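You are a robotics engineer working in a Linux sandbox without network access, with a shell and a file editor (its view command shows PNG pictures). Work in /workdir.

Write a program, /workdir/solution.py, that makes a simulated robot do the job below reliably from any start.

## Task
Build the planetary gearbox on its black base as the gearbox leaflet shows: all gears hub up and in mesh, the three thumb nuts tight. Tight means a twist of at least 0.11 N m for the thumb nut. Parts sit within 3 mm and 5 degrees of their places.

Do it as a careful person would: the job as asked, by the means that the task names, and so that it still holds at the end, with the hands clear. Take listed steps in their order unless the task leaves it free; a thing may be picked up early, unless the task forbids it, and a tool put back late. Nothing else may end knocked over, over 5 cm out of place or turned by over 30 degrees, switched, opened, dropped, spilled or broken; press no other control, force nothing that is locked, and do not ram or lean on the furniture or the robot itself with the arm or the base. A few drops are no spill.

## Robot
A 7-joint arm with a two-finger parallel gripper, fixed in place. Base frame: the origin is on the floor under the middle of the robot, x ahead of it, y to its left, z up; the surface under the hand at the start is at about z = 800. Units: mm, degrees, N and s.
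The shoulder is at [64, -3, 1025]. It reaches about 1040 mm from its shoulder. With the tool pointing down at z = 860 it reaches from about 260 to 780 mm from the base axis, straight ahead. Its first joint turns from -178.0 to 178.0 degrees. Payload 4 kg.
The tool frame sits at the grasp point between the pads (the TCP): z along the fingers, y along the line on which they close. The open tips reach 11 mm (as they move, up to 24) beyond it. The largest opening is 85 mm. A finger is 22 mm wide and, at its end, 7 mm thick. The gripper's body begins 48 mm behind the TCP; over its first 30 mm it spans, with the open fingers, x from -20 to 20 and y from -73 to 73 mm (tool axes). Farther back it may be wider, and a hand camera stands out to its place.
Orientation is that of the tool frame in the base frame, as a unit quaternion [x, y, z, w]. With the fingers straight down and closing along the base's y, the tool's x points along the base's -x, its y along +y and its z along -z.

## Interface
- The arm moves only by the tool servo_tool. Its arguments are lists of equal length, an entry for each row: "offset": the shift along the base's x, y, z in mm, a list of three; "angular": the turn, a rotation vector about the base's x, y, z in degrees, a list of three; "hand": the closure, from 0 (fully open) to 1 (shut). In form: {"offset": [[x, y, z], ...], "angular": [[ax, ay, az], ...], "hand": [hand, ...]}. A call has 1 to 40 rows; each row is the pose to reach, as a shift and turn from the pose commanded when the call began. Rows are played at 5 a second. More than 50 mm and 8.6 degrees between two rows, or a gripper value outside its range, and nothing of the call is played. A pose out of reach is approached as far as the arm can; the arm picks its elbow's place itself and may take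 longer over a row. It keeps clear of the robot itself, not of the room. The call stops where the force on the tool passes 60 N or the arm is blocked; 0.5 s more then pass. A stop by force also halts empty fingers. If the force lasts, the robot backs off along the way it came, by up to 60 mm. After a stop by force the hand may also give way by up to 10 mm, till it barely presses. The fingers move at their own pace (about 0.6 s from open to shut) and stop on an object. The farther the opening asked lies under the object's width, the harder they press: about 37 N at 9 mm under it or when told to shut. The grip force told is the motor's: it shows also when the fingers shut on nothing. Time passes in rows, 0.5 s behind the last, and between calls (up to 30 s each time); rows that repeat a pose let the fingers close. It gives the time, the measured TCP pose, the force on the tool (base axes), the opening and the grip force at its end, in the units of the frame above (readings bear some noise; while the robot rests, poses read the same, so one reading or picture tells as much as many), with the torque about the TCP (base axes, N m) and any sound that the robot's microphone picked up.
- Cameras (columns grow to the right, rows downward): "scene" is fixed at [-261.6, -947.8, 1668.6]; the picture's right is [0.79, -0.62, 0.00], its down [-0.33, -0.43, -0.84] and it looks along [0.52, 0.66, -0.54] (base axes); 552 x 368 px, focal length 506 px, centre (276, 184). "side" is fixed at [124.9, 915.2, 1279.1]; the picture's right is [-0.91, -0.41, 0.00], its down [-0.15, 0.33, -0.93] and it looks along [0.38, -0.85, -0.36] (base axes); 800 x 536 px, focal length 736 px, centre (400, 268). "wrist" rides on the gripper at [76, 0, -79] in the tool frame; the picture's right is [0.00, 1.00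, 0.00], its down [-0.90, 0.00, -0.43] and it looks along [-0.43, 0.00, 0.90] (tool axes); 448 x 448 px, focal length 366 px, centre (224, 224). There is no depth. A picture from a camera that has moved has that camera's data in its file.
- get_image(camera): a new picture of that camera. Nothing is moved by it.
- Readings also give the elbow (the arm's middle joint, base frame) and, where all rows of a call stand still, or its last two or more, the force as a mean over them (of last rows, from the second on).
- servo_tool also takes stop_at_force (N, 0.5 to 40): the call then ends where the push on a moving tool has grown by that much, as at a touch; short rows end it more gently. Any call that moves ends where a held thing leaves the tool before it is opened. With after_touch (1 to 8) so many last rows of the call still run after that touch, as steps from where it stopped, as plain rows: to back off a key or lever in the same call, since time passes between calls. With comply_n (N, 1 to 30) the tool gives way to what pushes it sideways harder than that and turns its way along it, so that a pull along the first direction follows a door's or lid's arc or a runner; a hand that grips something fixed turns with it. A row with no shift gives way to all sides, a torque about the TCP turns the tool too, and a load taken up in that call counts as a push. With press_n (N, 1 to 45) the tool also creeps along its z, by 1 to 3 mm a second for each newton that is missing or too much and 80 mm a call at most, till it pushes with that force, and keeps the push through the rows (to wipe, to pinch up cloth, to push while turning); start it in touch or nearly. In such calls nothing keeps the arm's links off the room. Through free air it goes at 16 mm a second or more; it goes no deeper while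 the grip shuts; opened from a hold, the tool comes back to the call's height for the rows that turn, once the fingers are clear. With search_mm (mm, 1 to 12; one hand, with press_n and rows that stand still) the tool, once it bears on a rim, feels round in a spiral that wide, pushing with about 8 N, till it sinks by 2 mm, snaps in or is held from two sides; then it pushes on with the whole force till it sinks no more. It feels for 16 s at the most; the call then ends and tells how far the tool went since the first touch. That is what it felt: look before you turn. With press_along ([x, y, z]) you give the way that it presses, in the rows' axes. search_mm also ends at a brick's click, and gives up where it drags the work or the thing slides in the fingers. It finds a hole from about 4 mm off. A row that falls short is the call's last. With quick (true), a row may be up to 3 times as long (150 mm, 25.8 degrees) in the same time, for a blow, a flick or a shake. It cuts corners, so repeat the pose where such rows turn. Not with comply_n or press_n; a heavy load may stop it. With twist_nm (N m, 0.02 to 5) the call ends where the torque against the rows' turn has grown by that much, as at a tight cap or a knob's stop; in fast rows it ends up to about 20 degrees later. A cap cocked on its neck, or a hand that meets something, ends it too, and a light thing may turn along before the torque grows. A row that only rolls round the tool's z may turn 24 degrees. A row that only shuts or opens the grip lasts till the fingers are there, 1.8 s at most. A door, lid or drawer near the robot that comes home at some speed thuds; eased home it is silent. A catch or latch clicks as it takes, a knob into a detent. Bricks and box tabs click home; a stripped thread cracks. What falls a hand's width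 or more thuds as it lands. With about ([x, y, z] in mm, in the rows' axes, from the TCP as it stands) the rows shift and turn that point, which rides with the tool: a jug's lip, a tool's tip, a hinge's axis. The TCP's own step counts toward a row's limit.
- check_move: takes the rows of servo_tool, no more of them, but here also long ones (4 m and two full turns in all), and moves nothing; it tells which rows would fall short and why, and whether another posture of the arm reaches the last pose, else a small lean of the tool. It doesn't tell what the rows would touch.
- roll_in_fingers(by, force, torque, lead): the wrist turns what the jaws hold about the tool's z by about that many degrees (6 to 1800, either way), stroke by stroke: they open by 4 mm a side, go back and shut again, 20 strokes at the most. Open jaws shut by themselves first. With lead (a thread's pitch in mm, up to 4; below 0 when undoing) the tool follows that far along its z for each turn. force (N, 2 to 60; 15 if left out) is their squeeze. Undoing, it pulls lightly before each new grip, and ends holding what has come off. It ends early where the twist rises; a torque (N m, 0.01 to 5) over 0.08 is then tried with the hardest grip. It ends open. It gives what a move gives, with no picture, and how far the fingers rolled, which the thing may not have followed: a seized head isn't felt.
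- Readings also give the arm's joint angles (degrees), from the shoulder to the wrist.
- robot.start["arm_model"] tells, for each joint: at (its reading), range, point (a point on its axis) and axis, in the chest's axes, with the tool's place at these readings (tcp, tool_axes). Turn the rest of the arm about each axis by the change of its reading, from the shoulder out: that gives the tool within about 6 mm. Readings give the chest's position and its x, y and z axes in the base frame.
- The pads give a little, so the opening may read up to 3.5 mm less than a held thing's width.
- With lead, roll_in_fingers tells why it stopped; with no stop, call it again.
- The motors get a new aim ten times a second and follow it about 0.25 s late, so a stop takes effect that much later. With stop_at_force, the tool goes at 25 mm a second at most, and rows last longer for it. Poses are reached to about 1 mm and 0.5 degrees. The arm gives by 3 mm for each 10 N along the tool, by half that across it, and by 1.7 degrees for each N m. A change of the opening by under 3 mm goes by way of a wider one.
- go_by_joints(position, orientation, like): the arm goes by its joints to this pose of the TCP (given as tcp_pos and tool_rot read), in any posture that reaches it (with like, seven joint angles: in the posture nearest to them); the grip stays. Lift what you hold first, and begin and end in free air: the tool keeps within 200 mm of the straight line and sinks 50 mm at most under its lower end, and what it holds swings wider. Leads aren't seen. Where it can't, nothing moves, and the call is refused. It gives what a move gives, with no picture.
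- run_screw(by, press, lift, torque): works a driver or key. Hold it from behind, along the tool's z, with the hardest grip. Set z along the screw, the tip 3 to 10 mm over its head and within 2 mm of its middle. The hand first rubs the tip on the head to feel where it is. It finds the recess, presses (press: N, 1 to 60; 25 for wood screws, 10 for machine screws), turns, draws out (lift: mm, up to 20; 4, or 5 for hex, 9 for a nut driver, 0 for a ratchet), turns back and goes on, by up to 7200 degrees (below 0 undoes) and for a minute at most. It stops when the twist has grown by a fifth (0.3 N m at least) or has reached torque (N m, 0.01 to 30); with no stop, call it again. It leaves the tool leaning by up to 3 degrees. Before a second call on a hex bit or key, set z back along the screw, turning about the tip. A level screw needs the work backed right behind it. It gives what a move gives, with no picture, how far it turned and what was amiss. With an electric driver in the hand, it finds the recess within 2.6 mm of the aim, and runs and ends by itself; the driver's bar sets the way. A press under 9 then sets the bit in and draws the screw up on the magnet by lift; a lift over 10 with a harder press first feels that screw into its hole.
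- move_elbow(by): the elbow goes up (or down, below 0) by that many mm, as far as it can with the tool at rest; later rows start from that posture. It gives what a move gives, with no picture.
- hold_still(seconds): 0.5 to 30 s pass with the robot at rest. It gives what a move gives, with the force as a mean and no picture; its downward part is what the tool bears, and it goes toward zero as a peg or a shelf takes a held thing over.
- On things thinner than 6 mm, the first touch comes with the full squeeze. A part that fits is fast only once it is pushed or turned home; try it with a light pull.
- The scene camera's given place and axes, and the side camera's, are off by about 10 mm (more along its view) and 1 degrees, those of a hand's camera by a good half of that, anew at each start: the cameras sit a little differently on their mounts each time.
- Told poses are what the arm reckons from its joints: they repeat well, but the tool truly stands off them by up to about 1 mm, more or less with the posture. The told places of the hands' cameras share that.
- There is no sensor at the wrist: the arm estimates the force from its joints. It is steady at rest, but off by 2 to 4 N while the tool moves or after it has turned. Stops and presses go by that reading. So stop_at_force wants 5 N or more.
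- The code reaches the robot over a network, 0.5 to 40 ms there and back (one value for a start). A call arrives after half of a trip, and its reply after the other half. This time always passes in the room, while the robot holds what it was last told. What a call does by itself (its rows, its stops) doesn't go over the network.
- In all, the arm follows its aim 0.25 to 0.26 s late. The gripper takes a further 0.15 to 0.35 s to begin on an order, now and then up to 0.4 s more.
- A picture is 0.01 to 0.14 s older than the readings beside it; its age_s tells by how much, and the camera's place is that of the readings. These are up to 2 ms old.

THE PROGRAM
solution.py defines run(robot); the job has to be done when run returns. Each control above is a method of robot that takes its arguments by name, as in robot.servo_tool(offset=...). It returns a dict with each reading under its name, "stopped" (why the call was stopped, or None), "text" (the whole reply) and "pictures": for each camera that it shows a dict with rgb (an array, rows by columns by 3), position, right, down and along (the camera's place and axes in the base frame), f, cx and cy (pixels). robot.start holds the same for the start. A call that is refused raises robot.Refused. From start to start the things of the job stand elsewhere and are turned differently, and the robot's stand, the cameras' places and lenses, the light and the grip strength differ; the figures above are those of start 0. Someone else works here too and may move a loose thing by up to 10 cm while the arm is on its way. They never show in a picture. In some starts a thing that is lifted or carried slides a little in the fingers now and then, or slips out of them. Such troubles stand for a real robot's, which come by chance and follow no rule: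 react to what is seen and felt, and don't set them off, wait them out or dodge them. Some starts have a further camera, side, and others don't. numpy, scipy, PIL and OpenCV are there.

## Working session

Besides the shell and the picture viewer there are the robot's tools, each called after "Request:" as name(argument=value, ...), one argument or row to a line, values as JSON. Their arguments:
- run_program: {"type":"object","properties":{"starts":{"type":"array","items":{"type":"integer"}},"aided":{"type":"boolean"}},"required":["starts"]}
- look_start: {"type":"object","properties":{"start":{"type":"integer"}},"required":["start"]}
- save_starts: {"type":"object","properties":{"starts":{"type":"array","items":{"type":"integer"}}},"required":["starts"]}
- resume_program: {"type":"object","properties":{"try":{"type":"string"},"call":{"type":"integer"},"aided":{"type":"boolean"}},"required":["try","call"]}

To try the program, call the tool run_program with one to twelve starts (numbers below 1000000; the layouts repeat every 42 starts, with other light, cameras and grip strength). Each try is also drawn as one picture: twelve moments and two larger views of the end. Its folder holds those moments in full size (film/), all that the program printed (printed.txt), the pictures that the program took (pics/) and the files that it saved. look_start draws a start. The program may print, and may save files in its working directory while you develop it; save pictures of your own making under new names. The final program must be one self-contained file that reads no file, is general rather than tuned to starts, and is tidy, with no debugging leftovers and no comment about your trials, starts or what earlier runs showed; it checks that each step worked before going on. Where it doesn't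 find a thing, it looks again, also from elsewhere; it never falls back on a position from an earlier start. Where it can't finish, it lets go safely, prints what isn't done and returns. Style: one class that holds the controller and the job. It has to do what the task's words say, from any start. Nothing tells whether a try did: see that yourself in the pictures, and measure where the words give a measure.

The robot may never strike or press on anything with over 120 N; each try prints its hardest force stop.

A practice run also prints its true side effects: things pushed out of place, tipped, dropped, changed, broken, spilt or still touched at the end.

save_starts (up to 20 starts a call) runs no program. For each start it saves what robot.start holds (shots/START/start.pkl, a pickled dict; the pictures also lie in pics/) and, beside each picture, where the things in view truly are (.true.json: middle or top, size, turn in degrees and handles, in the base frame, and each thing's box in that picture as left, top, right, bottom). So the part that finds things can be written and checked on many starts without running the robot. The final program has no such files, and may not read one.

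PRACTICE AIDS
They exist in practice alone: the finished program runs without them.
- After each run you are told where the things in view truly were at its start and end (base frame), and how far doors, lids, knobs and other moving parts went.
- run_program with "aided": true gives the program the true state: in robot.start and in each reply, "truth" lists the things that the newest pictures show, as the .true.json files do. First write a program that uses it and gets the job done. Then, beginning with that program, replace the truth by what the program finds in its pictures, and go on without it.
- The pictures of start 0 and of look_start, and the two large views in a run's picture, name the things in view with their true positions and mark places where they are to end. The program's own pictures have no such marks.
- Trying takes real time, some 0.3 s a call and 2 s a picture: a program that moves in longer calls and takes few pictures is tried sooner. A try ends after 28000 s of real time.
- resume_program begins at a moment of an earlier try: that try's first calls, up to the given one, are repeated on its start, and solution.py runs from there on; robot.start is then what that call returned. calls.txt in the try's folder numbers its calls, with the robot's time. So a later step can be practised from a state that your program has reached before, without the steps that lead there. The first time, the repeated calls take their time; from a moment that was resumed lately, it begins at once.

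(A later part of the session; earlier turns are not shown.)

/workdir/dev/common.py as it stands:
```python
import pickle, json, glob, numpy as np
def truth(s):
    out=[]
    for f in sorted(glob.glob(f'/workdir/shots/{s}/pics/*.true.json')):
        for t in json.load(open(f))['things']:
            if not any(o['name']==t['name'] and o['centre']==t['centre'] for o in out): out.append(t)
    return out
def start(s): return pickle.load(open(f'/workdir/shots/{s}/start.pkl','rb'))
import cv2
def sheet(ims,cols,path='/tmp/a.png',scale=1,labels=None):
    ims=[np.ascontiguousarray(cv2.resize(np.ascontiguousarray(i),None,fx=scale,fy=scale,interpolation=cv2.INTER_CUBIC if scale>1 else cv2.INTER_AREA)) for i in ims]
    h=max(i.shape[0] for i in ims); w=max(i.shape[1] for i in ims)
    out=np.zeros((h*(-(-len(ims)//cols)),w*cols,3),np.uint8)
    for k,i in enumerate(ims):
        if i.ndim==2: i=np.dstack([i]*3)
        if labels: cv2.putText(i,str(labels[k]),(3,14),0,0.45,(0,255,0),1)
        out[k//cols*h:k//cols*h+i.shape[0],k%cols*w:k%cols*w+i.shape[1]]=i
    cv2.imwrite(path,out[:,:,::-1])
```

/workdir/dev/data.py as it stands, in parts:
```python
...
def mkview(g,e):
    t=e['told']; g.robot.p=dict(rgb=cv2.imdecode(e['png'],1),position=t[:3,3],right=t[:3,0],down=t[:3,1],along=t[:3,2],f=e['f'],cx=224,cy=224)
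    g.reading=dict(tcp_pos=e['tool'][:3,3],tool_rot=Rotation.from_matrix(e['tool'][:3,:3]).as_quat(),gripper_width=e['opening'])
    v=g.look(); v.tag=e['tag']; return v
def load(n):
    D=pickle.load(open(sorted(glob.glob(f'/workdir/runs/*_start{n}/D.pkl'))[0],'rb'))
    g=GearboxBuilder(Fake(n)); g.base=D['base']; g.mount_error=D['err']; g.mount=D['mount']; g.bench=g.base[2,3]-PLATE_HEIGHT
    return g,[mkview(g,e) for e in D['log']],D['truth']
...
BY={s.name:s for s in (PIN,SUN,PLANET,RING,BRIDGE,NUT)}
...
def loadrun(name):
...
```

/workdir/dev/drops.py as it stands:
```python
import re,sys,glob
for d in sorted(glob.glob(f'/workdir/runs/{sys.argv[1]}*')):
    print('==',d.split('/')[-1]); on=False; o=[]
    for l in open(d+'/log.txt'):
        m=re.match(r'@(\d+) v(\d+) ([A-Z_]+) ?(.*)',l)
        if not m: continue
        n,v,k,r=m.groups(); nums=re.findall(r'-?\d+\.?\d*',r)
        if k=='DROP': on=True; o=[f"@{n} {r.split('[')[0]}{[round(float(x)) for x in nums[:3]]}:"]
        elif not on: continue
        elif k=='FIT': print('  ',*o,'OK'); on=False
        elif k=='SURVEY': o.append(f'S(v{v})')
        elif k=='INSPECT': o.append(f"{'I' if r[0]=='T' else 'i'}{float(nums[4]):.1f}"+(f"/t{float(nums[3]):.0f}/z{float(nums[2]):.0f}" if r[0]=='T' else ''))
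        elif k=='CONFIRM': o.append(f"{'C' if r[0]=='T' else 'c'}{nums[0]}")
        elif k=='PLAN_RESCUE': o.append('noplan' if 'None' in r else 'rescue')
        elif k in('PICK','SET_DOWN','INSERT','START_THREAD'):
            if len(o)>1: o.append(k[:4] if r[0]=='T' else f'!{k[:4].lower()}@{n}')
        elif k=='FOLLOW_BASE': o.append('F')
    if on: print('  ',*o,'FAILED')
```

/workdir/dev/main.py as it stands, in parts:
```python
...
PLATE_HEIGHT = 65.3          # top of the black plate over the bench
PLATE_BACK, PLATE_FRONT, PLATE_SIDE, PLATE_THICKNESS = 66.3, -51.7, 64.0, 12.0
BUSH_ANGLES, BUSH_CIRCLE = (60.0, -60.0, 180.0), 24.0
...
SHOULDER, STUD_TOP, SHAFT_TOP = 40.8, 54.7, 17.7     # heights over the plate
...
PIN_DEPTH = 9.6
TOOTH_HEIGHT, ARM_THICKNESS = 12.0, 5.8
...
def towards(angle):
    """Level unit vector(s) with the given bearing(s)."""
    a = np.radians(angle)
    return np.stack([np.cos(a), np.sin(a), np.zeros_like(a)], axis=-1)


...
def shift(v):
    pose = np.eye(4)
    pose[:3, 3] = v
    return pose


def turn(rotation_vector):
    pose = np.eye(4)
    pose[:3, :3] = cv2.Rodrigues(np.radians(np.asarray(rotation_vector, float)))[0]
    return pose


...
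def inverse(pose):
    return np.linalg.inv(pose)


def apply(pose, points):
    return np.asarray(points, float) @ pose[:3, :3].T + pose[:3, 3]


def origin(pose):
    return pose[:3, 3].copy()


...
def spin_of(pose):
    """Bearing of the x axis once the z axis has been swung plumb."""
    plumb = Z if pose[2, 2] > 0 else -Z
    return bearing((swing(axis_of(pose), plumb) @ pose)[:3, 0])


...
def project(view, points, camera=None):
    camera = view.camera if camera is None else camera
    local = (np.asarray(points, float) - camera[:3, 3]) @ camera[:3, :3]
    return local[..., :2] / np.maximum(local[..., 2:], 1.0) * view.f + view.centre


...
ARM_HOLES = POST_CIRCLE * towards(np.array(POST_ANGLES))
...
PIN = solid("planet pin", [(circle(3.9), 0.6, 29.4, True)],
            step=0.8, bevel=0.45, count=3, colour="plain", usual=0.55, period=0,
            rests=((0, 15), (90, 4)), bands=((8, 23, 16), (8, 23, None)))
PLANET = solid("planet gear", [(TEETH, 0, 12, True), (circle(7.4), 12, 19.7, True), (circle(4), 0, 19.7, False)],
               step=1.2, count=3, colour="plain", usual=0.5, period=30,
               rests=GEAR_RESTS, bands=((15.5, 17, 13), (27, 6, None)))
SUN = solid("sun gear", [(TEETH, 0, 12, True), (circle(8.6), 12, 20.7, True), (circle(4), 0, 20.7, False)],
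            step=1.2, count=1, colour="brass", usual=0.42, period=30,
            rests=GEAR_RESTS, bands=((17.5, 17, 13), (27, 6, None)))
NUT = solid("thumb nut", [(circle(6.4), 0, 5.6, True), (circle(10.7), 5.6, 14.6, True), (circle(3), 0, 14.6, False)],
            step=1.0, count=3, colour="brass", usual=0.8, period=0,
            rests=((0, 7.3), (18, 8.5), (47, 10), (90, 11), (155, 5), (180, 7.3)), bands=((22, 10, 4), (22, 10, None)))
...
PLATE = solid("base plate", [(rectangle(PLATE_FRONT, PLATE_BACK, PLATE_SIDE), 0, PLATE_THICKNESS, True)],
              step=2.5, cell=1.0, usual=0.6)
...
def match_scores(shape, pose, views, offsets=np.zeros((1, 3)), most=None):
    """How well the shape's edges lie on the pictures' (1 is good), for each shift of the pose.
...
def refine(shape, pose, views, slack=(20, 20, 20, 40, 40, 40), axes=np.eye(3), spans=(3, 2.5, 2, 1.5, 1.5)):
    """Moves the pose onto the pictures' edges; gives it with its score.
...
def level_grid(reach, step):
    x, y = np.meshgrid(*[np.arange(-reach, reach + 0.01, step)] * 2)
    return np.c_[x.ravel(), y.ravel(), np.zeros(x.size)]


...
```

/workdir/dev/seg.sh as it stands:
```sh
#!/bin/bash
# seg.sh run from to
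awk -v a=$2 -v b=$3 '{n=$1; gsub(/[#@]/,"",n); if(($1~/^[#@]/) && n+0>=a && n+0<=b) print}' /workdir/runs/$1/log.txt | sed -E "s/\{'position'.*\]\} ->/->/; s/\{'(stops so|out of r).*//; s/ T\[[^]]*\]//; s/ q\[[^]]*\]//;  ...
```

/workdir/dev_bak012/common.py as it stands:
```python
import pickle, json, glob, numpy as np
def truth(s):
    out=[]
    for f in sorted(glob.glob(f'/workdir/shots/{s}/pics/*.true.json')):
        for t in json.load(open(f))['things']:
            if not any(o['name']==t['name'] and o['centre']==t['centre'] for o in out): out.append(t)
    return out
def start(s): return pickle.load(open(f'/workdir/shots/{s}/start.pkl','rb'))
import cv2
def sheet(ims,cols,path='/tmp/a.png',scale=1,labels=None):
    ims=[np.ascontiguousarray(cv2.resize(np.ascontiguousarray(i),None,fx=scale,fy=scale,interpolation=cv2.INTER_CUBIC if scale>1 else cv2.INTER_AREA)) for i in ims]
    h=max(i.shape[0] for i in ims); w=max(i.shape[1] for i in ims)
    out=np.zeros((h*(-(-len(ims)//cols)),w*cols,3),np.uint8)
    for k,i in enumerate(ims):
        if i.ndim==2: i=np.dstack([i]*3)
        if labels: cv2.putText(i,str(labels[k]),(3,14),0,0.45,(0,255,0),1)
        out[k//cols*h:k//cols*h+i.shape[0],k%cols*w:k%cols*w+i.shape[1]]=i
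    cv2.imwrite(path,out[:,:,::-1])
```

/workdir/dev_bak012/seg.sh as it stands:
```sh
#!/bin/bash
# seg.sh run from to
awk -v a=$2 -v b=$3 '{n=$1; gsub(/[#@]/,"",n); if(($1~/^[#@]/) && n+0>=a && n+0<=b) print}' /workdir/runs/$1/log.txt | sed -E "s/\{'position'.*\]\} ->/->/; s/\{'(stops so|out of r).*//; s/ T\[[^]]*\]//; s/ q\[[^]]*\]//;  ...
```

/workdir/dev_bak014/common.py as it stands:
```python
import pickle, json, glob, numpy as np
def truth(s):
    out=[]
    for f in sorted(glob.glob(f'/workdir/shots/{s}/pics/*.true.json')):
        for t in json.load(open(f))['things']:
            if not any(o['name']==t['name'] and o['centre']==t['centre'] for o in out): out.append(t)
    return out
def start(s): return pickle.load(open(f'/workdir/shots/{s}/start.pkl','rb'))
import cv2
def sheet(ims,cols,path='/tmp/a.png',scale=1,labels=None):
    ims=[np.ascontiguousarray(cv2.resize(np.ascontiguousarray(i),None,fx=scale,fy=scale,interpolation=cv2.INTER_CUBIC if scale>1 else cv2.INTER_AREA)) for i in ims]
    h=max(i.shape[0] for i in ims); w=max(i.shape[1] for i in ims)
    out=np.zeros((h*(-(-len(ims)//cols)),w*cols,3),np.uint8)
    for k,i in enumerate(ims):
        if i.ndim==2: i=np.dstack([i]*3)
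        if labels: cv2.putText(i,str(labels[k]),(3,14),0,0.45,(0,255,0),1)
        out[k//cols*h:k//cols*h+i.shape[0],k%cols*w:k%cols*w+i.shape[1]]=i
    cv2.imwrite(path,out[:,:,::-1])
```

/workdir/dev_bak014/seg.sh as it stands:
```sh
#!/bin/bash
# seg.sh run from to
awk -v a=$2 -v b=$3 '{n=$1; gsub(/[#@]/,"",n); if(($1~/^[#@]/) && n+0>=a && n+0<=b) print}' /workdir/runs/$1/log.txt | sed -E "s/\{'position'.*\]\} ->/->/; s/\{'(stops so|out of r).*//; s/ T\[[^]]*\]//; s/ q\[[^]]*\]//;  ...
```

```bash
cd /workdir/dev; python3 drops.py 015; grep -h CONFIRM ../runs/01[45]*/log.txt | awk '{print $4,$5,$6,$7}' | sort | awk '{k=$1" "$2" "$3; a[k]=a[k]" "$4} END{for(k in a) print k, a[k]}'
```

```text
== 015_start66
   @406 planet gear [-3, -23, 55]: c0.21 S(v167) I1.1/t1/z810 PICK INSE C1.18 OK
   @580 thumb nut [37, 13, 73]: c-0.06 S(v223) I1.1/t6/z808 PICK SET_ I1.1/t7/z816 PICK STAR C1.03 OK
== 015_start67
   @240 sun gear [-67, -9, 51]: c0.04 S(v114) I1.3/t0/z811 !pick@307 I1.3/t1/z810 !pick@323 S(v145) I1.2/t1/z811 PICK SET_ I1.6/t0/z811 PICK INSE C1.34 OK
   @561 thumb nut [51, -58, 89]: c0.15 S(v220) I1.1/t5/z816 PICK STAR C1.09 OK
   @683 thumb nut [-28, 48, 88]: c-0.09 S(v261) i0.6 I0.7/t177/z809 noplan S(v291) S(v315) i0.3 S(v342) I0.6/t167/z935 rescue !pick@930 i0.0 I0.7/t176/z809 noplan FAILED
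== 015_start69
   @109 planet pin [44, 44, 31]: c0.43 S(v67) I1.1/t0/z880 PICK INSE C0.95 OK
   @210 planet pin [-12, -96, 32]: c0.44 S(v102) I1.1/t1/z815 PICK INSE C1.30 OK
== 015_start70
   @492 thumb nut [-28, 48, 71]: C0.90 FAILED
== 015_start71
   @142 planet pin [12, -21, 24]: c0.02 S(v77) I0.9/t89/z870 PICK SET_ I1.0/t89/z811 PICK SET_ I1.0/t1/z823 PICK INSE C1.27 OK
   @297 planet pin [7, 61, 33]: c0.49 S(v124) I1.1/t90/z870 PICK SET_ I1.2/t89/z812 PICK SET_ I1.2/t0/z823 PICK INSE C1.36 OK
   @472 sun gear [-65, 16, 34]: c-0.06 S(v175) I1.6/t121/z812 PICK SET_ I1.2/t90/z821 PICK SET_ I1.6/t0/z818 PICK INSE C1.43 OK
   @619 planet gear [12, 21, 43]: c-0.00 S(v222) I1.4/t30/z892 PICK SET_ I1.3/t1/z818 PICK INSE C1.52 OK
   @748 planet gear [-28, -58, 68]: c0.13 S(v265) I1.2/t0/z810 PICK INSE C1.52 OK
   @919 planet gear [22, 7, 59]: c0.15 S(v318) I1.2/t125/z878 rescue PICK SET_ I1.2/t125/z820 PICK SET_ I0.9/t90/z822 PICK SET_ I0.8/t90/z822 PICK SET_ I1.4/t0/z818 PICK INSE C1.17 OK
   @1113 ring gear [1, 7, 77]: C1.12 OK
   @1135 bearing bridge [4, 48, 102]: c0.02 S(v382) I0.9/t1/z829 !pick@1205 I0.9/t0/z829 !pick@1218 I0.9/t0/z829 !pick@1232 I0.9/t0/z829 !pick@1246 I0.9/t0/z829 !pick@1259 I0.9/t0/z829 !pick@1272 I0.9/t1/z829 !pick@1285 I0.9/t0/z829 !pick@1299 I0.9/t0/z829 !pick@1312 FAILED
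== 015_start72
   @95 planet pin [-15, 81, 30]: c0.36 S(v66) i0.5 i0.5 i0.5 i0.1 I1.3/t0/z814 PICK INSE C1.13 OK
== 015_start73
   @94 planet pin [12, 21, 17]: c0.35 S(v66) I1.0/t90/z870 PICK !set_@169 S(v94) I0.8/t90/z870 rescue PICK SET_ i0.5 i0.5 i0.5 i0.4 i0.5 i0.5 I1.0/t90/z812 PICK SET_ I1.3/t1/z823 PICK INSE C0.85 OK
   @415 planet pin [10, 49, 31]: c0.40 S(v165) I1.3/t1/z881 PICK INSE C1.12 OK
   @520 sun gear [0, 0, 43]: c-0.11 S(v202) I1.1/t121/z879 rescue PICK SET_ I1.2/t117/z821 PICK SET_ I1.3/t90/z822 PICK SET_ I1.6/t0/z819 PICK INSE C1.36 OK
   @773 planet gear [-7, -26, 57]: c-0.01 S(v273) I1.4/t0/z818 PICK INSE c0.20 S(v305) i0.0 S(v333) i0.1 S(v360) i0.1 FAILED
== 015_start74
   @92 planet pin [-29, 7, 19]: c0.42 S(v66) I0.9/t91/z870 PICK SET_ I0.8/t90/z812 PICK SET_ I1.1/t1/z823 PICK INSE C1.14 OK
   @390 planet gear [56, 3, 68]: c0.20 S(v150) I1.0/t129/z812 PICK SET_ I1.0/t90/z822 PICK SET_ I1.3/t1/z819 PICK INSE C1.16 OK
   @542 ring gear [0, 0, 66]: C1.17 OK
   @614 thumb nut [15, 76, 81]: c-0.16 S(v215) I0.9/t180/z807 PICK SET_ I1.0/t179/z815 PICK SET_ I1.0/t179/z815 PICK SET_ I1.0/t179/z816 PICK SET_ I0.8/t89/z819 PICK SET_ I1.1/t3/z815 PICK !star@802 c-0.11 S(v271) I1.0/t1/z807 PICK SET_ I1.1/t7/z816 PICK STAR C0.97 OK
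   @927 thumb nut [-28, -48, 78]: C1.06 FAILED
== 015_start76
   @229 planet gear [-32, 71, 48]: c0.13 S(v100) I1.4/t0/z810 PICK INSE C1.51 OK
   @333 planet gear [12, -21, 40]: C1.46 OK
== 015_start77
   @150 planet pin [-90, 39, 18]: C0.85 OK
   @332 planet gear [-24, 0, 44]: c0.11 S(v136) I1.4/t0/z876 PICK SET_ I1.4/t0/z810 PICK INSE C1.16 OK
   @577 thumb nut [15, 64, 74]: c-0.15 S(v208) I1.1/t7/z808 PICK STAR C0.95 OK
   @771 thumb nut [-42, -47, 87]: c-0.09 S(v265) i0.3 S(v292) S(v316) i0.2 S(v343) i0.5 FAILED
True sun gear  0.57 0.63 1.29 1.34 1.36 1.38 1.38 1.43 1.45 1.46 1.47 1.48 1.49 1.49 1.52 1.58 1.66
True bearing bridge  0.83 0.85 0.86 0.88 0.91 0.91 0.92 0.94 0.95 0.95 0.95 0.96 1.00
False planet gear  -0.00 -0.01 0.11 0.13 0.13 0.15 0.20 0.20 0.21 0.23
False bearing bridge  0.02
True thumb nut  0.90 0.90 0.90 0.93 0.93 0.95 0.95 0.95 0.96 0.97 0.97 0.99 0.99 1.01 1.01 1.02 1.02 1.03 1.04 1.04 1.04 1.05 1.06 1.07 1.07 1.07 1.07 1.08 1.09 1.09 1.11 1.12 1.12 1.13
True ring gear  1.00 1.04 1.09 1.10 1.12 1.12 1.12 1.13 1.14 1.17 1.17 1.20 1.23 1.23
False thumb nut  -0.06 -0.09 -0.09 -0.11 -0.15 -0.16 0.15
True planet pin  0.84 0.85 0.85 0.89 0.94 0.95 1.02 1.05 1.08 1.08 1.08 1.09 1.10 1.11 1.11 1.12 1.13 1.14 1.14 1.15 1.17 1.18 1.19 1.20 1.20 1.20 1.21 1.21 1.23 1.24 1.24 1.25 1.25 1.26 1.26 1.27 1.27 1.28 1.28 1.28 1.30 1.30 1.33 1.33 1.34 1.35 1.35 1.36 1.36 1.36 1.37 1.39 1.40 1.44 1.49
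False sun gear  -0.06 -0.11 0.04
False planet pin  -0.23 0.02 0.35 0.36 0.40 0.42 0.42 0.43 0.44 0.46 0.49
True planet gear  1.11 1.12 1.14 1.15 1.16 1.16 1.17 1.18 1.18 1.18 1.21 1.21 1.22 1.24 1.38 1.39 1.42 1.43 1.43 1.46 1.46 1.47 1.48 1.48 1.49 1.49 1.50 1.51 1.51 1.51 1.51 1.52 1.52 1.52 1.52 1.53 1.53 1.53 1.54 1.55 1.56 1.56 1.57 1.57 1.58 1.59 1.60 1.63
```

```bash
cd /workdir/dev; grep -n "CONFIRM" ../runs/015_start77/log.txt | head -5; ./seg.sh 015_start77 148 165; echo; grep -n "CONFIRM" ../runs/015_start73/log.txt | tail -3; grep -h "CONFIRM True sun gear 0" -r ../runs/01[45]*/log.txt -H
```

```text
79:@101 v42 CONFIRM True planet pin 1.26
109:@129 v48 CONFIRM True planet pin 1.40
138:@156 v53 CONFIRM True planet pin 0.85
162:@178 v59 CONFIRM True sun gear 1.47
194:@208 v66 CONFIRM True planet gear 1.59
 #148 251.5 servo 6r [ 0. 0. 90.] [-0. -0. 0.] -> [641.3, 122.9, 969.1] F[0.5, 1.2, -1.6] w8.1/27.0 
 #149 253.5 go_by {} -> [524.1, 42.9, 969.7] F[-0.9, 0.8, -1.5] w8.1/26.8 
 #150 254.8 servo 4r [ 0. 0. -45.22] [0. 0. 0.] -> [524.1, 42.6, 923.8] F[1.5, 0.0, -0.6] w8.1/27.5 
@150 v52 DROP planet pin [-90.11 39.27 17.65] 2.94
 #151 256.3 servo 3r [0. 0. 0.] [0. 0. 0.] -> [524.0, 42.6, 923.8] F[1.3, 0.5, -0.8] w20.0/0.1 
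 #152 257.2 servo 2r [ 0. 0. 15.] [0. 0. 0.] -> [524.0, 42.8, 939.1] F[1.0, -0.5, -2.7] w20.0/0.0 
 #153 258.7 servo 3r [0. 0. 0.] [0. 0. 0.] -> [524.0, 42.8, 939.0] F[1.0, -1.1, -2.5] w0.0/22.2 
@153 v52 INSERT False
 #154 260.2 servo 3r [0. 0. 0.] [0. 0. 0.] -> [524.0, 42.8, 939.0] F[0.9, -0.2, -2.3] w11.9/0.0 
 #155 261.8 servo 5r [ 2.16 -1.63 47.92] [0. 0. 0.] -> [525.8, 41.4, 987.1] F[1.1, 0.3, -1.3] w11.9/0.2 
@156 v53 CONFIRM True planet pin 0.85
@156 v53 FIT None
 #157 263.8 servo 3r [0. 0. 0.] [0. 0. 0.] -> [525.8, 41.4, 987.0] F[0.7, 0.2, -0.6] w84.8/0.0 
 #158 265.4 go_by {} -> [468.5, 190.7, 874.0] F[1.7, 0.5, -1.4] w84.8/0.0 
 #160 270.7 go_by {} -> [457.0, 182.0, 873.3] F[-1.7, 2.0, 0.1] w84.8/0.1 
@161 v55 INSPECT True sun gear [466.81 189.26 810.87] tilt 0.15 score 1.64 was 1.64
 #162 272.9 servo 3r [0. 0. 0.] [ 0. -0. 0.] -> [457.1, 182.1, 873.4] F[-2.4, 1.8, -0.2] w28.4/0.0 
 #163 278.4 go_by {} -> [467.0, 189.3, 885.9] F[0.0, 0.6, -1.9] w28.4/0.0 
 #165 279.4 servo 2r [ 0.09 0.02 -13.97] [-0. 0. -0.1] -> [466.7, 189.3, 871.8] F[0.3, 0.9, -1.1] w28.4/0.0 

687:@729 v237 CONFIRM True planet gear 1.54
743:@782 v249 CONFIRM False planet gear -0.01
815:@869 v281 CONFIRM False planet gear 0.20
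../runs/014_start56/log.txt:@179 v57 CONFIRM True sun gear 0.63
../runs/014_start64/log.txt:@169 v55 CONFIRM True sun gear 0.57
```

```bash
cd /workdir/dev; export OMP_NUM_THREADS=1 OPENBLAS_NUM_THREADS=1; ./seg.sh 015_start73 850 872; cat > t20.py <<'E'
from data import *
ims=[];lab=[]
for name,ks in (('015_start77',[53]),('015_start73',[279,280,281]),('014_start56',[57]),('014_start64',[55])):
    g,E=loadrun(name)
    for k in ks:
        v=mkview(g,E[k]); ims.append(v.image); lab.append(f'{name} {k} {v.tag}')
sheet(ims,3,labels=lab)
E
python3 t20.py
```

```text
 #850 1503.6 servo 7r [ 0. 0. 105.] [ 0. 0. -0.] -> [586.0, -228.6, 981.0] F[-0.6, -0.2, 1.2] w14.0/30.8 
 #851 1505.3 go_by {} -> [638.0, -45.2, 980.6] F[0.6, 0.6, 1.4] w14.0/31.3 
 #852 1506.6 servo 4r [ 0. 0. -43.52] [-0. -0. -0.] -> [637.9, -45.0, 937.3] F[-1.3, 0.1, 1.7] w14.0/30.4 
@853 v279 CHECK_GRIP planet gear [ 0.01 0. -0. ] [ 0. 0.05 -0.22] 1.19
 #854 1508.2 servo 4r [ 0.03 -0. -10. ] [ 0. 0.1 -0.2] {'stop': 10} -> [638.2, -45.3, 927.4] F[0.5, -2.0, -0.7] w14.0/30.7 
 #855 1510.2 servo 19r [ 0. 0. -28.71] [-0. -0. -0.] {'stop': 9} -> [638.5, -45.4, 923.6] F[0.3, 0.2, 1.5] w14.0/30.8 stopped in row 7: TOUCH 
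 #856 1512.0 servo 17r [ 0. 0. -24.91] [-0. -0. -0.] {'stop': 9} -> [638.5, -45.4, 923.6] F[0.0, 0.2, 0.6] w14.0/30.5 stopped in row 7: TOUCH 
@856 v279 LOWER 19.91
 #857 1522.2 servo 3r [0. 0. 0.] [-0. -0. -0.] {'press_n': 8, 'search_mm': 4} -> [638.4, -40.7, 915.7] F[1.7, 0.8, -0.3] w14.0/31.1 stopped in row 3: it sank and bears again, or is held from
 #858 1523.8 servo 12r [ 0. 0. -17.03] [0. 0. 0.] {'stop': 9} -> [638.9, -40.7, 915.6] F[-1.0, -0.3, 0.3] w14.0/30.7 stopped in row 5: TOUCH 
 #859 1525.3 servo 12r [ 0. 0. -16.93] [0. 0. 0.] {'stop': 9} -> [638.9, -40.8, 915.6] F[-0.6, 0.6, 1.6] w14.0/31.0 stopped in row 5: TOUCH 
@859 v279 LOWER 11.93
 #860 1529.9 servo 20r [0. 0. 0.] [0. 0. 0.] {'press_n': 4} -> [638.8, -41.4, 903.8] F[-1.1, -3.0, 3.5] w14.0/30.6 
 #861 1531.4 servo 5r [ 0. 0. -5.12] [ 0. -0. -0.] {'stop': 9} -> [638.9, -41.4, 903.7] F[-1.8, -1.1, 10.9] w14.0/30.6 
@861 v279 LOWER 0.02
@861 v279 INSERT True
 #862 1533.3 servo 3r [0. 0. 0.] [ 0. -0. -0.] -> [638.7, -41.4, 903.7] F[-0.9, 0.6, 0.2] w19.2/0.2 
 #863 1534.8 servo 5r [-0.37 1.01 47.99] [ 0. -0. -0.] -> [638.5, -40.3, 944.0] F[0.1, 2.1, -0.6] w19.2/0.0 
 #865 1535.8 servo 2r [0. 0. 0.65] [ 0. -0. -0.] -> [638.3, -40.5, 945.1] F[-0.1, 1.7, -0.2] w19.2/0.1 
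 #866 1537.7 servo 3r [0. 0. 0.] [ 0. -0. -0.] -> [638.3, -40.6, 945.3] F[0.1, 1.8, 0.2] w85.3/0.1 
 #867 1538.6 servo 2r [ 0. 0. 15.] [ 0. -0. -0.] -> [638.1, -40.3, 959.5] F[0.0, 0.5, 0.7] w85.3/0.1 
 #868 1539.8 go_by {} -> [656.9, -40.3, 992.7] F[-0.9, 1.7, 0.6] w85.3/0.0 
@869 v281 CONFIRM False planet gear 0.20
 #870 1547.3 go_by {} -> [621.2, -21.9, 1007.0] F[-1.4, 0.0, 0.2] w85.3/0.0 
 #872 1552.6 go_by {} -> [670.1, -16.5, 1010.7] F[-1.0, 1.3, 0.3] w85.3/0.1 
```

View /tmp/a.png

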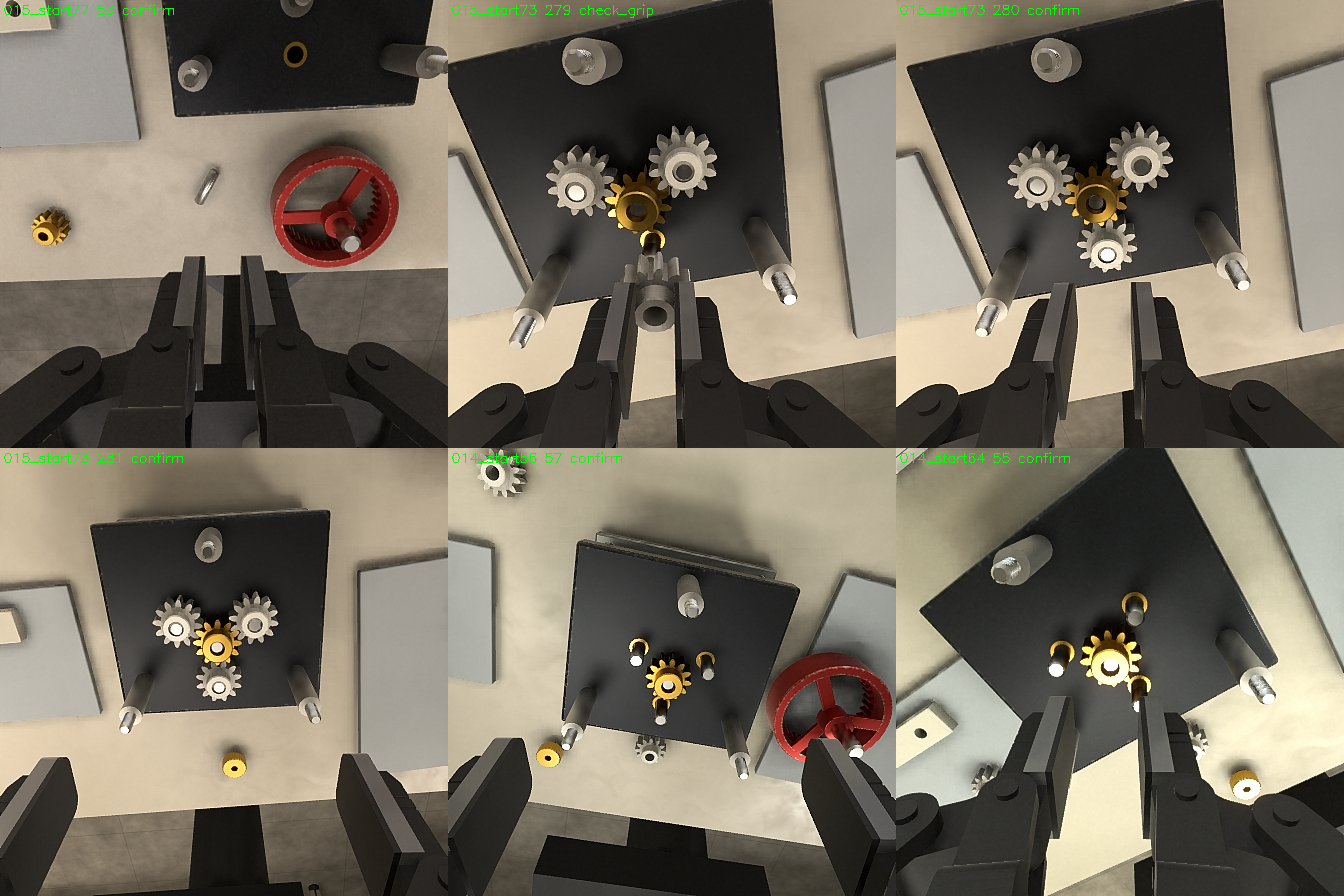

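```bash
cd /workdir/dev; export OMP_NUM_THREADS=1 OPENBLAS_NUM_THREADS=1; cat > t20.py <<'E'
from data import *
g,E=loadrun('015_start73')
for k in list(range(228,282)):
    e=E[k]
    if e['tag'] not in('confirm','read_teeth','check_grip'): continue
    v=mkview(g,e)
    out=[]
    for n,p in e['fitted']:
        if n=='sun gear':
            best=max(((refine(SUN,shift(o)@p@turn(Z*s),[v],slack=(2,2,.01,.01,.01,5))) for s in range(-15,15,5) for o in level_grid(3,3)),key=lambda r:r[1])
            out.append(((origin(best[0])-origin(p)).round(1),round(best[1],2)))
    print(k,e['n'],e['tag'],out)
E
python3 t20.py; ./seg.sh 015_start73 836 850
```

```text
228 685 check_grip [(array([-3., -3.,  0.]), 0.0)]
229 690 check_grip [(array([ 0.7, -3.1,  0. ]), 0.55)]
230 698 confirm [(array([0.9, 1.7, 0. ]), 1.38)]
231 702 read_teeth [(array([0.8, 1.9, 0. ]), 1.95)]
235 717 check_grip [(array([-3., -3.,  0.]), 0.0)]
236 721 check_grip [(array([-3.6, -0.6,  0. ]), 0.4)]
237 729 confirm [(array([ 0.8,  2.5, -0. ]), 1.17)]
238 734 read_teeth [(array([0.7, 2.3, 0. ]), 1.81)]
242 746 check_grip [(array([-3., -3.,  0.]), 0.0)]
243 752 check_grip [(array([-3., -3.,  0.]), 0.0)]
247 770 check_grip [(array([-3., -3.,  0.]), 0.0)]
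248 779 confirm [(array([0.6, 2.2, 0. ]), 1.16)]
249 782 confirm [(array([0.6, 2.2, 0. ]), 1.1)]
274 833 read_teeth [(array([1.1, 2.3, 0. ]), 1.95)]
278 848 check_grip [(array([-3., -3.,  0.]), 0.0)]
279 853 check_grip [(array([1. , 2.2, 0. ]), 1.39)]
280 864 confirm [(array([1.4, 1.7, 0. ]), 1.2)]
281 869 confirm [(array([1.3, 2.1, 0. ]), 1.24)]
 #836 1483.8 servo 5r [ 0. 0. -60.] [-0. -0. 0.] -> [583.4, -220.7, 884.5] F[-2.0, -1.6, -0.7] w85.3/0.1 
 #838 1486.1 go_by {} -> [582.6, -221.6, 870.1] F[-1.4, -2.5, -0.9] w85.3/0.2 
 #839 1488.5 go_by {} -> [564.9, -206.1, 878.3] F[-2.1, -3.0, -2.2] w85.3/0.1 
@840 v276 INSPECT True planet gear [ 585.85 -229.17 818.35] tilt 0.31 score 1.44 was 1.44
 #841 1490.7 servo 3r [0. 0. 0.] [0. 0. 0.] -> [564.0, -206.0, 877.7] F[-2.9, -1.4, -0.5] w26.8/0.1 
 #842 1492.7 go_by {} -> [583.2, -221.8, 877.4] F[-3.9, -2.1, -0.9] w26.8/0.0 
 #843 1494.6 go_by {} -> [586.0, -228.9, 893.7] F[-2.0, 0.7, -1.6] w26.8/0.1 
 #845 1495.5 servo 2r [ 0.3 -0.01 -13.98] [ 0. 0. -0.1] -> [585.7, -228.9, 879.9] F[-0.1, -2.0, -1.0] w26.8/0.0 
 #846 1497.8 servo 8r [ 0. 0. -34.] [ 0. 0. -0.] {'stop': 10} -> [586.1, -228.5, 845.4] F[-0.7, 2.7, -0.2] w26.8/0.0 
 #847 1499.3 servo 3r [0. 0. 0.] [ 0. 0. -0.] -> [586.3, -228.5, 845.8] F[-0.2, 2.5, -0.1] w14.0/30.6 
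@848 v278 CHECK_GRIP planet gear [0.1 0. 0. ] [ 0. -0.03 -0.27] 1.10
 #849 1501.7 servo 8r [ 0. 0. 30.] [ 0. 0. -0.] {'stop': 20} -> [586.3, -228.5, 875.6] F[-1.2, -2.9, 0.5] w14.0/31.0 
@849 v278 PICK True planet gear [ 586.14 -229.19 818.37] pitch 0.00 roll -18.01 gap 11 w 14.00 31.00
 #850 1503.6 servo 7r [ 0. 0. 105.] [ 0. 0. -0.] -> [586.0, -228.6, 981.0] F[-0.6, -0.2, 1.2] w14.0/30.8 
```

```bash
cd /workdir/dev; grep "^@" ../runs/015_start73/log.txt | awk '{n=$1; gsub(/@/,"",n); if(n+0>=500 && n+0<=735) print}' | grep -v CHECK_GRIP | cut -c1-170; grep -n "PLAN_RESCUE" ../runs/015_start73/log.txt | cut -c1-60
```

```text
@505 v172 CONFIRM True planet pin 1.12
@505 v172 FIT None
@509 v174 INSPECT True sun gear [ 527.26 -102.31  810.65] tilt 0.27 score 1.57 was 1.57
@517 v176 PICK True sun gear [ 527.2  -102.65  810.67] pitch 0.00 roll -19.71 gap 11 w 16.90 30.40
@520 v176 DROP sun gear [ 0.    0.   42.78] 0.46
@523 v176 INSERT False
@529 v178 CONFIRM False sun gear -0.11
@577 v202 SURVEY 
@584 v204 INSPECT True sun gear [653.66 -69.81 878.71] tilt 120.95 score 1.11 was 1.11
@584 v204 PLAN_RESCUE [650.61 -75.03 899.41] tilt 180.0 spin -112.9 width 29 cost 36.60
@584 v204 PLAN_MOVE [ 562.83 -259.46  842.39] tilt 180.0 spin -132.9 part [ 571.63 -247.75  827.02] tilt 120.9 spin -35.0
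@595 v206 PICK True sun gear [653.76 -69.63 878.77] pitch 120.95 roll -105.68 gap 11 w 28.90 31.20
@601 v207 LOWER -1.14
@603 v207 SET_DOWN True
@608 v209 INSPECT True sun gear [ 567.94 -256.1   820.84] tilt 116.91 score 1.20 was 1.20
@608 v209 PLAN_MOVE [ 569.32 -251.65  840.21] tilt 180.0 spin -115.0 part [ 571.86 -246.22  822.11] tilt 90.0 spin 20.0
@616 v211 PICK True sun gear [ 567.96 -255.89  820.86] pitch 90.00 roll -61.51 gap 11 w 26.50 31.30
@620 v212 LOWER -0.55
@622 v212 SET_DOWN True
@627 v214 INSPECT True sun gear [ 568.1  -255.6   822.27] tilt 89.98 score 1.29 was 1.29
@627 v214 PLAN_MOVE [ 556.93 -266.03  831.48] tilt 120.0 spin 44.7 part [ 567.48 -255.59  809.98] tilt 0.0 spin 180.0
@635 v216 PICK True sun gear [ 567.98 -255.92  822.19] pitch 60.00 roll -71.35 gap 11 w 26.80 30.50
@641 v217 LOWER -0.18
@643 v217 SET_DOWN True
@651 v219 INSPECT True sun gear [ 567.38 -255.76  818.78] tilt 0.12 score 1.65 was 1.65
@659 v221 PICK True sun gear [ 567.48 -255.69  818.8 ] pitch 0.00 roll 8.03 gap 11 w 16.90 30.80
@666 v222 LOWER 18.13
@668 v222 LOWER 0.13
@668 v222 INSERT True
@671 v223 CONFIRM True sun gear 1.36
@671 v223 FIT None
@674 v224 READ_TEETH [24.7]
@678 v226 INSPECT True planet gear [540.58  17.97 810.28] tilt 0.30 score 1.35 was 1.35
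@686 v228 PICK True planet gear [540.83  18.2  810.32] pitch 0.00 roll 27.19 gap 11 w 14.80 30.90
@693 v229 LOWER 18.97
@695 v229 LOWER -0.47
@695 v229 INSERT True
@698 v230 CONFIRM True planet gear 1.52
@698 v230 FIT None
@702 v231 READ_TEETH [20.9, 0.7]
@709 v233 INSPECT True planet gear [605.9  291.76 818.27] tilt 1.29 score 1.26 was 1.26
@718 v235 PICK True planet gear [606.08 291.7  818.3 ] pitch 0.00 roll 2.81 gap 11 w 14.80 30.70
@724 v236 LOWER 19.65
@726 v236 LOWER -0.25
@726 v236 INSERT True
@729 v237 CONFIRM True planet gear 1.54
@729 v237 FIT None
@734 v238 READ_TEETH [2.6, 14.1, 1.7]
197:@228 v97 PLAN_RESCUE [646.58 -13.02 892.21] tilt 180.0 s
527:@584 v204 PLAN_RESCUE [650.61 -75.03 899.41] tilt 180.0 
```

```bash
cd /workdir/dev; export OMP_NUM_THREADS=1 OPENBLAS_NUM_THREADS=1; cat > t20.py <<'E'
from data import *
ims=[];lab=[]
def box(v,base,x0,x1,s,z,col):
    p=project(v,apply(base,[(x0,-s,z),(x1,-s,z),(x1,s,z),(x0,s,z)]))
    return p
for name,ks in (('015_start69',[186,187,199]),('015_start72',[96,97,211])):
    g,E=loadrun(name)
    for k in ks:
        v=mkview(g,E[k]); im=v.image.copy()
        for z,col in((0,(0,255,0)),(-PLATE_HEIGHT,(255,0,0))):
            cv2.polylines(im,[np.rint(box(v,E[k]['base'],PLATE_FRONT,PLATE_BACK,PLATE_SIDE,z,col)*16).astype(np.int32)],True,col,1,cv2.LINE_AA,4)
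        ims.append(im); lab.append(f'{name} {k} {v.tag}')
sheet(ims,3,labels=lab)
E
python3 t20.py; python3 -c "
import json
for t in json.load(open('/workdir/shots/0/pics/000_side.true.json'))['things']: print(t)" | cut -c1-260
```

```text
{'name': 'planet pin', 'centre': [613.0, 271.0, 815.0], 'size': [8.0, 8.0, 30.0], 'yaw': 111.0, 'tilt': 0, 'foot_top_z': [800.0, 830.0], 'box': [238, 378, 246, 402]}
{'name': 'planet gear', 'centre': [348.0, 185.0, 810.0], 'size': [27.0, 27.0, 20.0], 'yaw': 53.0, 'tilt': 0, 'foot_top_z': [800.0, 820.0], 'box': [458, 395, 482, 419]}
{'name': 'planet pin', 'centre': [608.0, 155.0, 815.0], 'size': [8.0, 8.0, 30.0], 'yaw': -41.0, 'tilt': 0, 'foot_top_z': [800.0, 830.0], 'box': [291, 339, 298, 361]}
{'name': 'planet gear', 'centre': [604.0, 431.0, 810.0], 'size': [27.0, 27.0, 20.0], 'yaw': 43.0, 'tilt': 0, 'foot_top_z': [800.0, 820.0], 'box': [146, 458, 175, 486]}
{'name': 'planet pin', 'centre': [638.0, -11.0, 815.0], 'size': [8.0, 8.0, 30.0], 'yaw': -40.0, 'tilt': 0, 'foot_top_z': [800.0, 830.0], 'box': [330, 291, 335, 306]}
{'name': 'planet gear', 'centre': [609.0, 213.0, 810.0], 'size': [27.0, 27.0, 20.0], 'yaw': -77.0, 'tilt': 0, 'foot_top_z': [800.0, 820.0], 'box': [260, 363, 282, 385]}
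{'name': 'sun gear', 'centre': [366.0, 83.0, 810.0], 'size': [27.0, 27.0, 21.0], 'yaw': 170.0, 'tilt': 0, 'foot_top_z': [800.0, 821.0], 'box': [471, 354, 492, 376]}
{'name': 'ring gear', 'centre': [369.0, -16.0, 834.0], 'size': [90.0, 89.0, 68.0], 'yaw': -81.0, 'tilt': 0, 'foot_top_z': [800.0, 868.0], 'box': [469, 295, 533, 354]}
{'name': 'bearing bridge', 'centre': [405.0, -379.0, 815.0], 'size': [114.0, 101.0, 18.0], 'yaw': 73.0, 'tilt': 5, 'foot_top_z': [800.0, 831.0], 'box': [498, 239, 560, 258]}
{'name': 'thumb nut', 'centre': [613.0, -202.0, 807.0], 'size': [22.0, 22.0, 15.0], 'yaw': 119.0, 'tilt': 0, 'foot_top_z': [800.0, 815.0], 'box': [390, 261, 403, 272]}
{'name': 'thumb nut', 'centre': [562.0, -37.0, 807.0], 'size': [22.0, 22.0, 15.0], 'yaw': 79.0, 'tilt': 0, 'foot_top_z': [800.0, 815.0]}
{'name': 'thumb nut', 'centre': [579.0, -165.0, 811.0], 'size': [22.0, 22.0, 15.0], 'yaw': -86.0, 'tilt': 90, 'foot_top_z': [797.0, 824.0], 'box': [400, 268, 411, 282]}
{'name': 'gear board', 'centre': [452.0, 260.0, 809.0], 'size': [240.0, 110.0, 18.0], 'yaw': -88.0, 'tilt': 0, 'foot_top_z': [800.0, 818.0], 'box': [270, 365, 442, 499]}
{'name': 'gearbox base', 'centre': [520.0, 55.0, 860.0], 'size': [128.0, 118.0, 120.0], 'yaw': -90.0, 'tilt': 0, 'foot_top_z': [800.0, 920.0], 'box': [326, 255, 439, 367]}
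```

View /tmp/a.png

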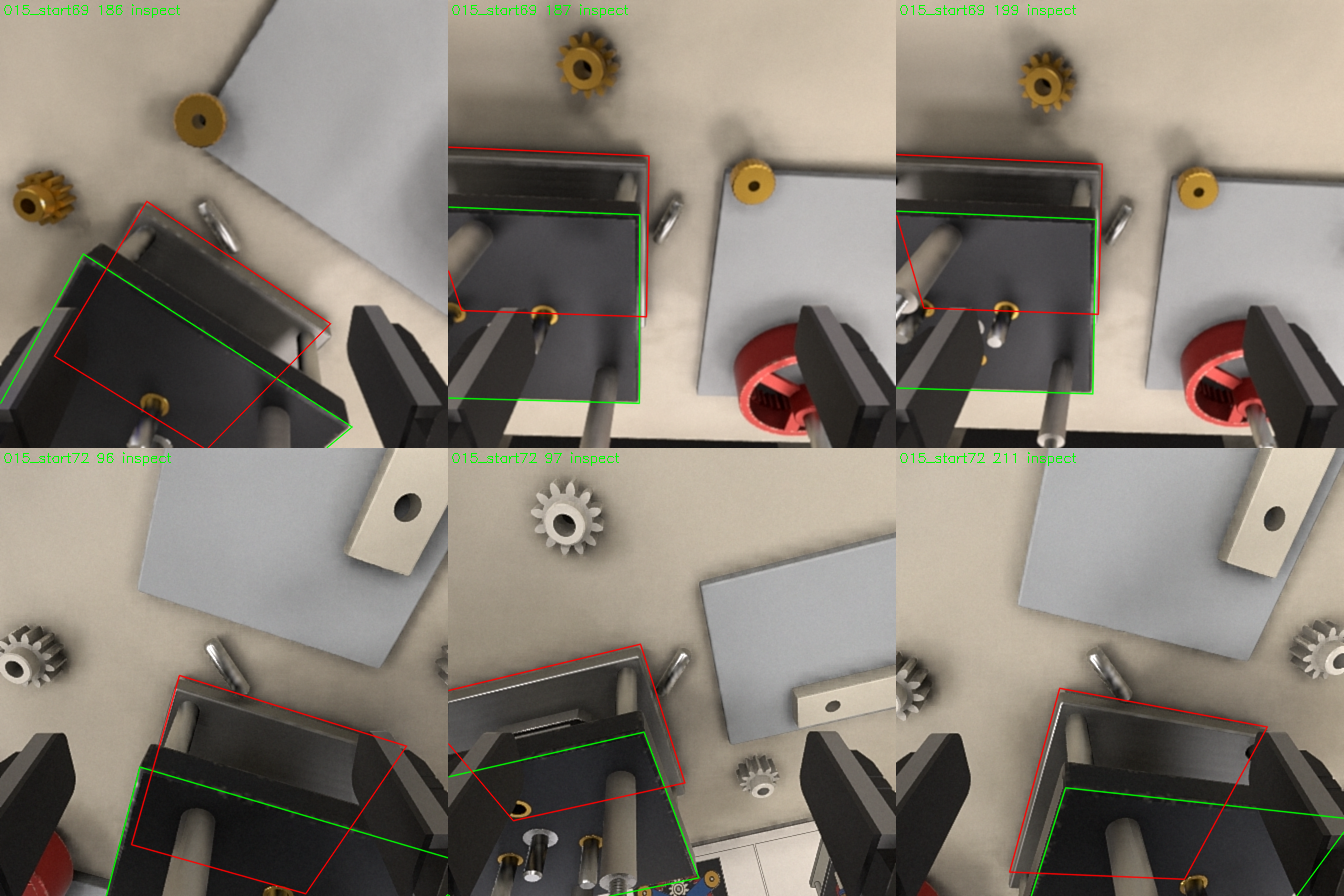

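```bash
cd /workdir/dev; export OMP_NUM_THREADS=1 OPENBLAS_NUM_THREADS=1; cat >> data.py <<'E'
def surveys(E):
    """index ranges of the surveys in a run"""
    out=[]; k=0
    while k<len(E):
        if E[k]['tag'] in('survey','view_base'):
            j=k
            while j+1<len(E) and E[j+1]['tag'] in('survey','view_base') and j-k<23: j+=1
            out.append((k,j)); k=j
        k+=1
    return out
E
cat > t21.py <<'E'
from data import *
import time
np.set_printoptions(precision=2,suppress=True,linewidth=200)
def seated(shape,pose,views):
    return max((refine(shape, pose @ turn(Z * spin), views, slack=(0.6, 0.6, 0.5, 0.1, 0.1, 5)) for spin in (range(-15, 15, 5) if shape.period else [0])), key=lambda fit: fit[1])
for n in sys.argv[1:]:
    g,E=loadrun('015_start'+n)
    for a,b in surveys(E)[:6]:
        V=[mkview(g,e) for e in E[a:a+4]]; base=E[a]['base']; t=time.time()
        plate, offsets = base @ shift(-PLATE_THICKNESS * Z), level_grid(105, 1.5)
        trials = [(match_scores(PLATE, pose, V, offsets, 120), pose) for pose in (plate @ turn(Z * spin) for spin in range(-30, 31, 2))]
        scores, plate = max(trials, key=lambda trial: trial[0].max())
        plate, score = refine(PLATE, shift(offsets[scores.argmax()]) @ plate, V, slack=(9, 9, 0.01, 0.01, 0.01, 9))
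        d=inverse(base)@plate@shift(PLATE_THICKNESS*Z)
        fit=[x[0] for x in E[a]['fitted']]
        B=BUSH_CIRCLE * towards(np.array(BUSH_ANGLES))
        s=''
        if len(fit)<=4: s+=' pins '+str([round(seated(PIN,base@shift(p-PIN_DEPTH*Z),V)[1],2) for p in B])
        if 3<=len(fit)<=7: s+=' gears '+str([round(seated(sh,base@shift(p),V)[1],2) for sh,p in zip((SUN,PLANET,PLANET,PLANET),[0*Z,*B])])
        for nm,p in E[a]['fitted'][7:9]: s+=f' {nm[:4]} {seated(BY[nm],p,V)[1]:.2f}'
        if len(fit)>=9: s+=' nuts '+str([round(seated(NUT,base@shift(p+(SHOULDER+ARM_THICKNESS+5.6)*Z),V)[1],2) for p in ARM_HOLES])
        print(n,a,len(fit),origin(d)[:2],round(spin_of(d),2),round(score,2),f'{time.time()-t:.0f}s',s,flush=True)
E
(python3 t21.py 66 67 69 70 71 > /tmp/o1 &  python3 t21.py 72 73 74 76 77 > /tmp/o2; wait); cat /tmp/o1 /tmp/o2
```

```text
66 13 0 [-0.83 -0.26] 0.05 1.13 1s  pins [0.3, 0.26, 0.43]
66 52 2 [-0.88 -0.14] 0.13 1.15 1s  pins [1.04, 1.17, 0.38]
66 82 2 [-0.78 -0.1 ] 0.15 1.13 1s  pins [1.2, 1.15, 0.42]
66 144 6 [-0.88 -0.17] 0.19 1.11 2s  gears [1.08, 1.25, 1.27, 0.19]
66 200 10 [-0.54 -0.14] 0.21 1.14 2s  ring 0.59 bear 0.83 nuts [0.88, -0.09, -0.01]
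67 13 0 [-0.8   0.09] -0.33 1.25 1s  pins [0.24, 0.24, 0.43]
67 43 0 [-0.93  0.19] -0.18 1.22 1s  pins [0.29, 0.26, 0.42]
67 91 3 [-0.82  0.06] -0.21 1.23 1s  pins [1.25, 1.23, 1.18] gears [-0.08, 0.14, 0.15, 0.1]
67 122 3 [-1.    0.28] -0.24 1.22 2s  pins [1.27, 1.25, 1.13] gears [-0.06, 0.14, 0.15, 0.11]
67 197 9 [-0.99  0.17] -0.16 1.14 1s  ring 0.56 bear 0.89 nuts [-0.1, -0.03, -0.07]
67 238 10 [-0.73  0.26] -0.46 1.15 1s  ring 0.55 bear 0.82 nuts [0.91, 0.01, -0.05]
69 13 0 [-0.88 -0.43] 0.22 1.27 1s  pins [0.28, 0.29, 0.38]
69 45 0 [-0.73 -0.4 ] 0.21 1.25 1s  pins [0.35, 0.32, 0.45]
69 80 1 [-0.57 -0.26] -0.02 1.28 1s  pins [1.25, 0.33, 0.46]
69 112 2 [-0.82  0.06] 0.28 1.22 1s  pins [1.21, 1.24, 0.41]
69 138 2 [ 0.16 -0.77] -0.24 1.1 1s  pins [1.13, 1.19, 0.44]
69 201 2 [-0.49 -0.12] 0.09 1.29 1s  pins [1.26, 1.33, 0.45]
70 13 0 [-0.82  0.02] -0.05 1.14 1s  pins [0.36, 0.23, 0.46]
70 88 6 [-0.69  0.  ] 0.03 1.11 2s  gears [1.01, 1.23, 1.23, 0.15]
71 13 0 [-0.71  0.1 ] -0.06 1.05 1s  pins [0.28, 0.26, 0.45]
71 54 1 [-0.58 -0.04] -0.13 1.02 1s  pins [1.22, 0.11, 0.42]
71 101 2 [-0.62  0.12] -0.08 1.12 1s  pins [1.26, 1.28, 0.45]
71 152 3 [-0.74 -0.05] -0.08 1.07 2s  pins [1.27, 1.29, 1.27] gears [-0.05, 0.11, 0.1, 0.1]
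71 199 4 [-0.7  -0.12] -0.1 0.99 2s  pins [0.26, 1.19, 1.26] gears [1.36, 0.05, 0.12, 0.13]
71 242 5 [-0.57 -0.01] -0.07 1.13 2s  gears [1.35, 1.36, 0.16, 0.14]
72 13 0 [-0.95 -0.64] -0.11 0.92 1s  pins [0.25, 0.28, 0.34]
72 43 0 [-0.92 -0.37] 0.04 0.9 1s  pins [0.25, 0.22, 0.37]
72 115 2 [-0.88 -0.31] 0.05 0.91 1s  pins [1.15, 1.19, 0.38]
72 145 2 [-0.07 -0.1 ] -0.06 1.13 1s  pins [1.06, 1.13, 0.36]
72 175 2 [-0.72 -0.08] -0.19 1.02 1s  pins [1.16, 1.29, 0.37]
72 231 2 [-0.89 -0.42] 0.03 0.99 1s  pins [1.11, 1.1, 0.32]
73 13 0 [-0.81 -0.11] -0.01 1.13 1s  pins [0.24, 0.27, 0.39]
73 43 0 [-0.81  0.25] -0.08 1.12 1s  pins [0.06, 0.26, 0.42]
73 71 0 [-0.78  0.16] -0.12 1.08 1s  pins [0.32, 0.28, 0.43]
73 142 2 [0.29 2.13] -2.0 1.09 1s  pins [1.15, 1.26, 0.33]
73 179 3 [0.27 2.14] -2.0 1.16 1s  pins [1.18, 1.06, 1.14] gears [-0.07, -0.01, 0.12, -0.05]
73 250 6 [0.23 2.  ] -2.09 1.13 1s  gears [1.21, 0.71, 1.37, 0.05]
74 13 0 [-0.87  0.12] -0.06 0.89 1s  pins [0.3, 0.27, 0.43]
74 43 0 [-0.77  0.12] 0.03 0.97 1s  pins [0.27, 0.25, 0.41]
74 127 6 [-0.73  0.3 ] -0.04 0.98 2s  gears [1.12, 1.33, 1.34, 0.18]
74 192 10 [-0.64  0.13] -0.06 0.91 2s  ring 0.61 bear 0.84 nuts [0.91, 0.02, -0.08]
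74 248 10 [-0.84  0.19] -0.05 0.88 2s  ring 0.62 bear 0.84 nuts [0.92, 0.02, -0.09]
76 17 0 [-0.9  -0.06] -0.22 1.08 1s  pins [0.3, 0.25, 0.4]
76 77 4 [-0.86 -0.01] -0.12 1.11 1s  pins [1.25, 1.28, 1.2] gears [1.36, 0.19, 0.18, 0.15]
76 118 6 [-0.73 -0.13] -0.17 1.15 1s  gears [1.14, 1.35, 1.34, 0.15]
76 145 6 [-0.76  0.  ] 0.21 1.2 2s  gears [1.19, 1.32, 1.32, 0.19]
76 169 6 [-0.5  -0.08] -0.38 1.23 2s  gears [1.19, 1.34, 1.35, 0.16]
76 195 6 [-0.86 -0.05] 0.02 1.03 2s  gears [1.13, 1.33, 1.32, 0.15]
77 13 0 [-0.69 -0.2 ] -0.05 1.05 1s  pins [0.26, 0.3, 0.46]
77 83 6 [-0.75 -0.02] -0.09 1.06 2s  gears [1.17, 1.33, 1.36, -0.02]
77 113 6 [-0.81 -0.1 ] -0.0 1.1 2s  gears [1.06, 1.32, 1.35, 0.34]
77 185 10 [-0.68 -0.19] 0.02 0.96 2s  ring 0.64 bear 0.82 nuts [0.94, -0.08, -0.06]
77 242 11 [-0.73 -0.07] -0.05 0.99 1s  ring 0.62 bear 0.76 nuts [0.92, 0.99, -0.06]
77 269 11 [-0.72 -0.05] -0.01 0.97 1s  ring 0.62 bear 0.73 nuts [0.95, 0.96, -0.06]
```

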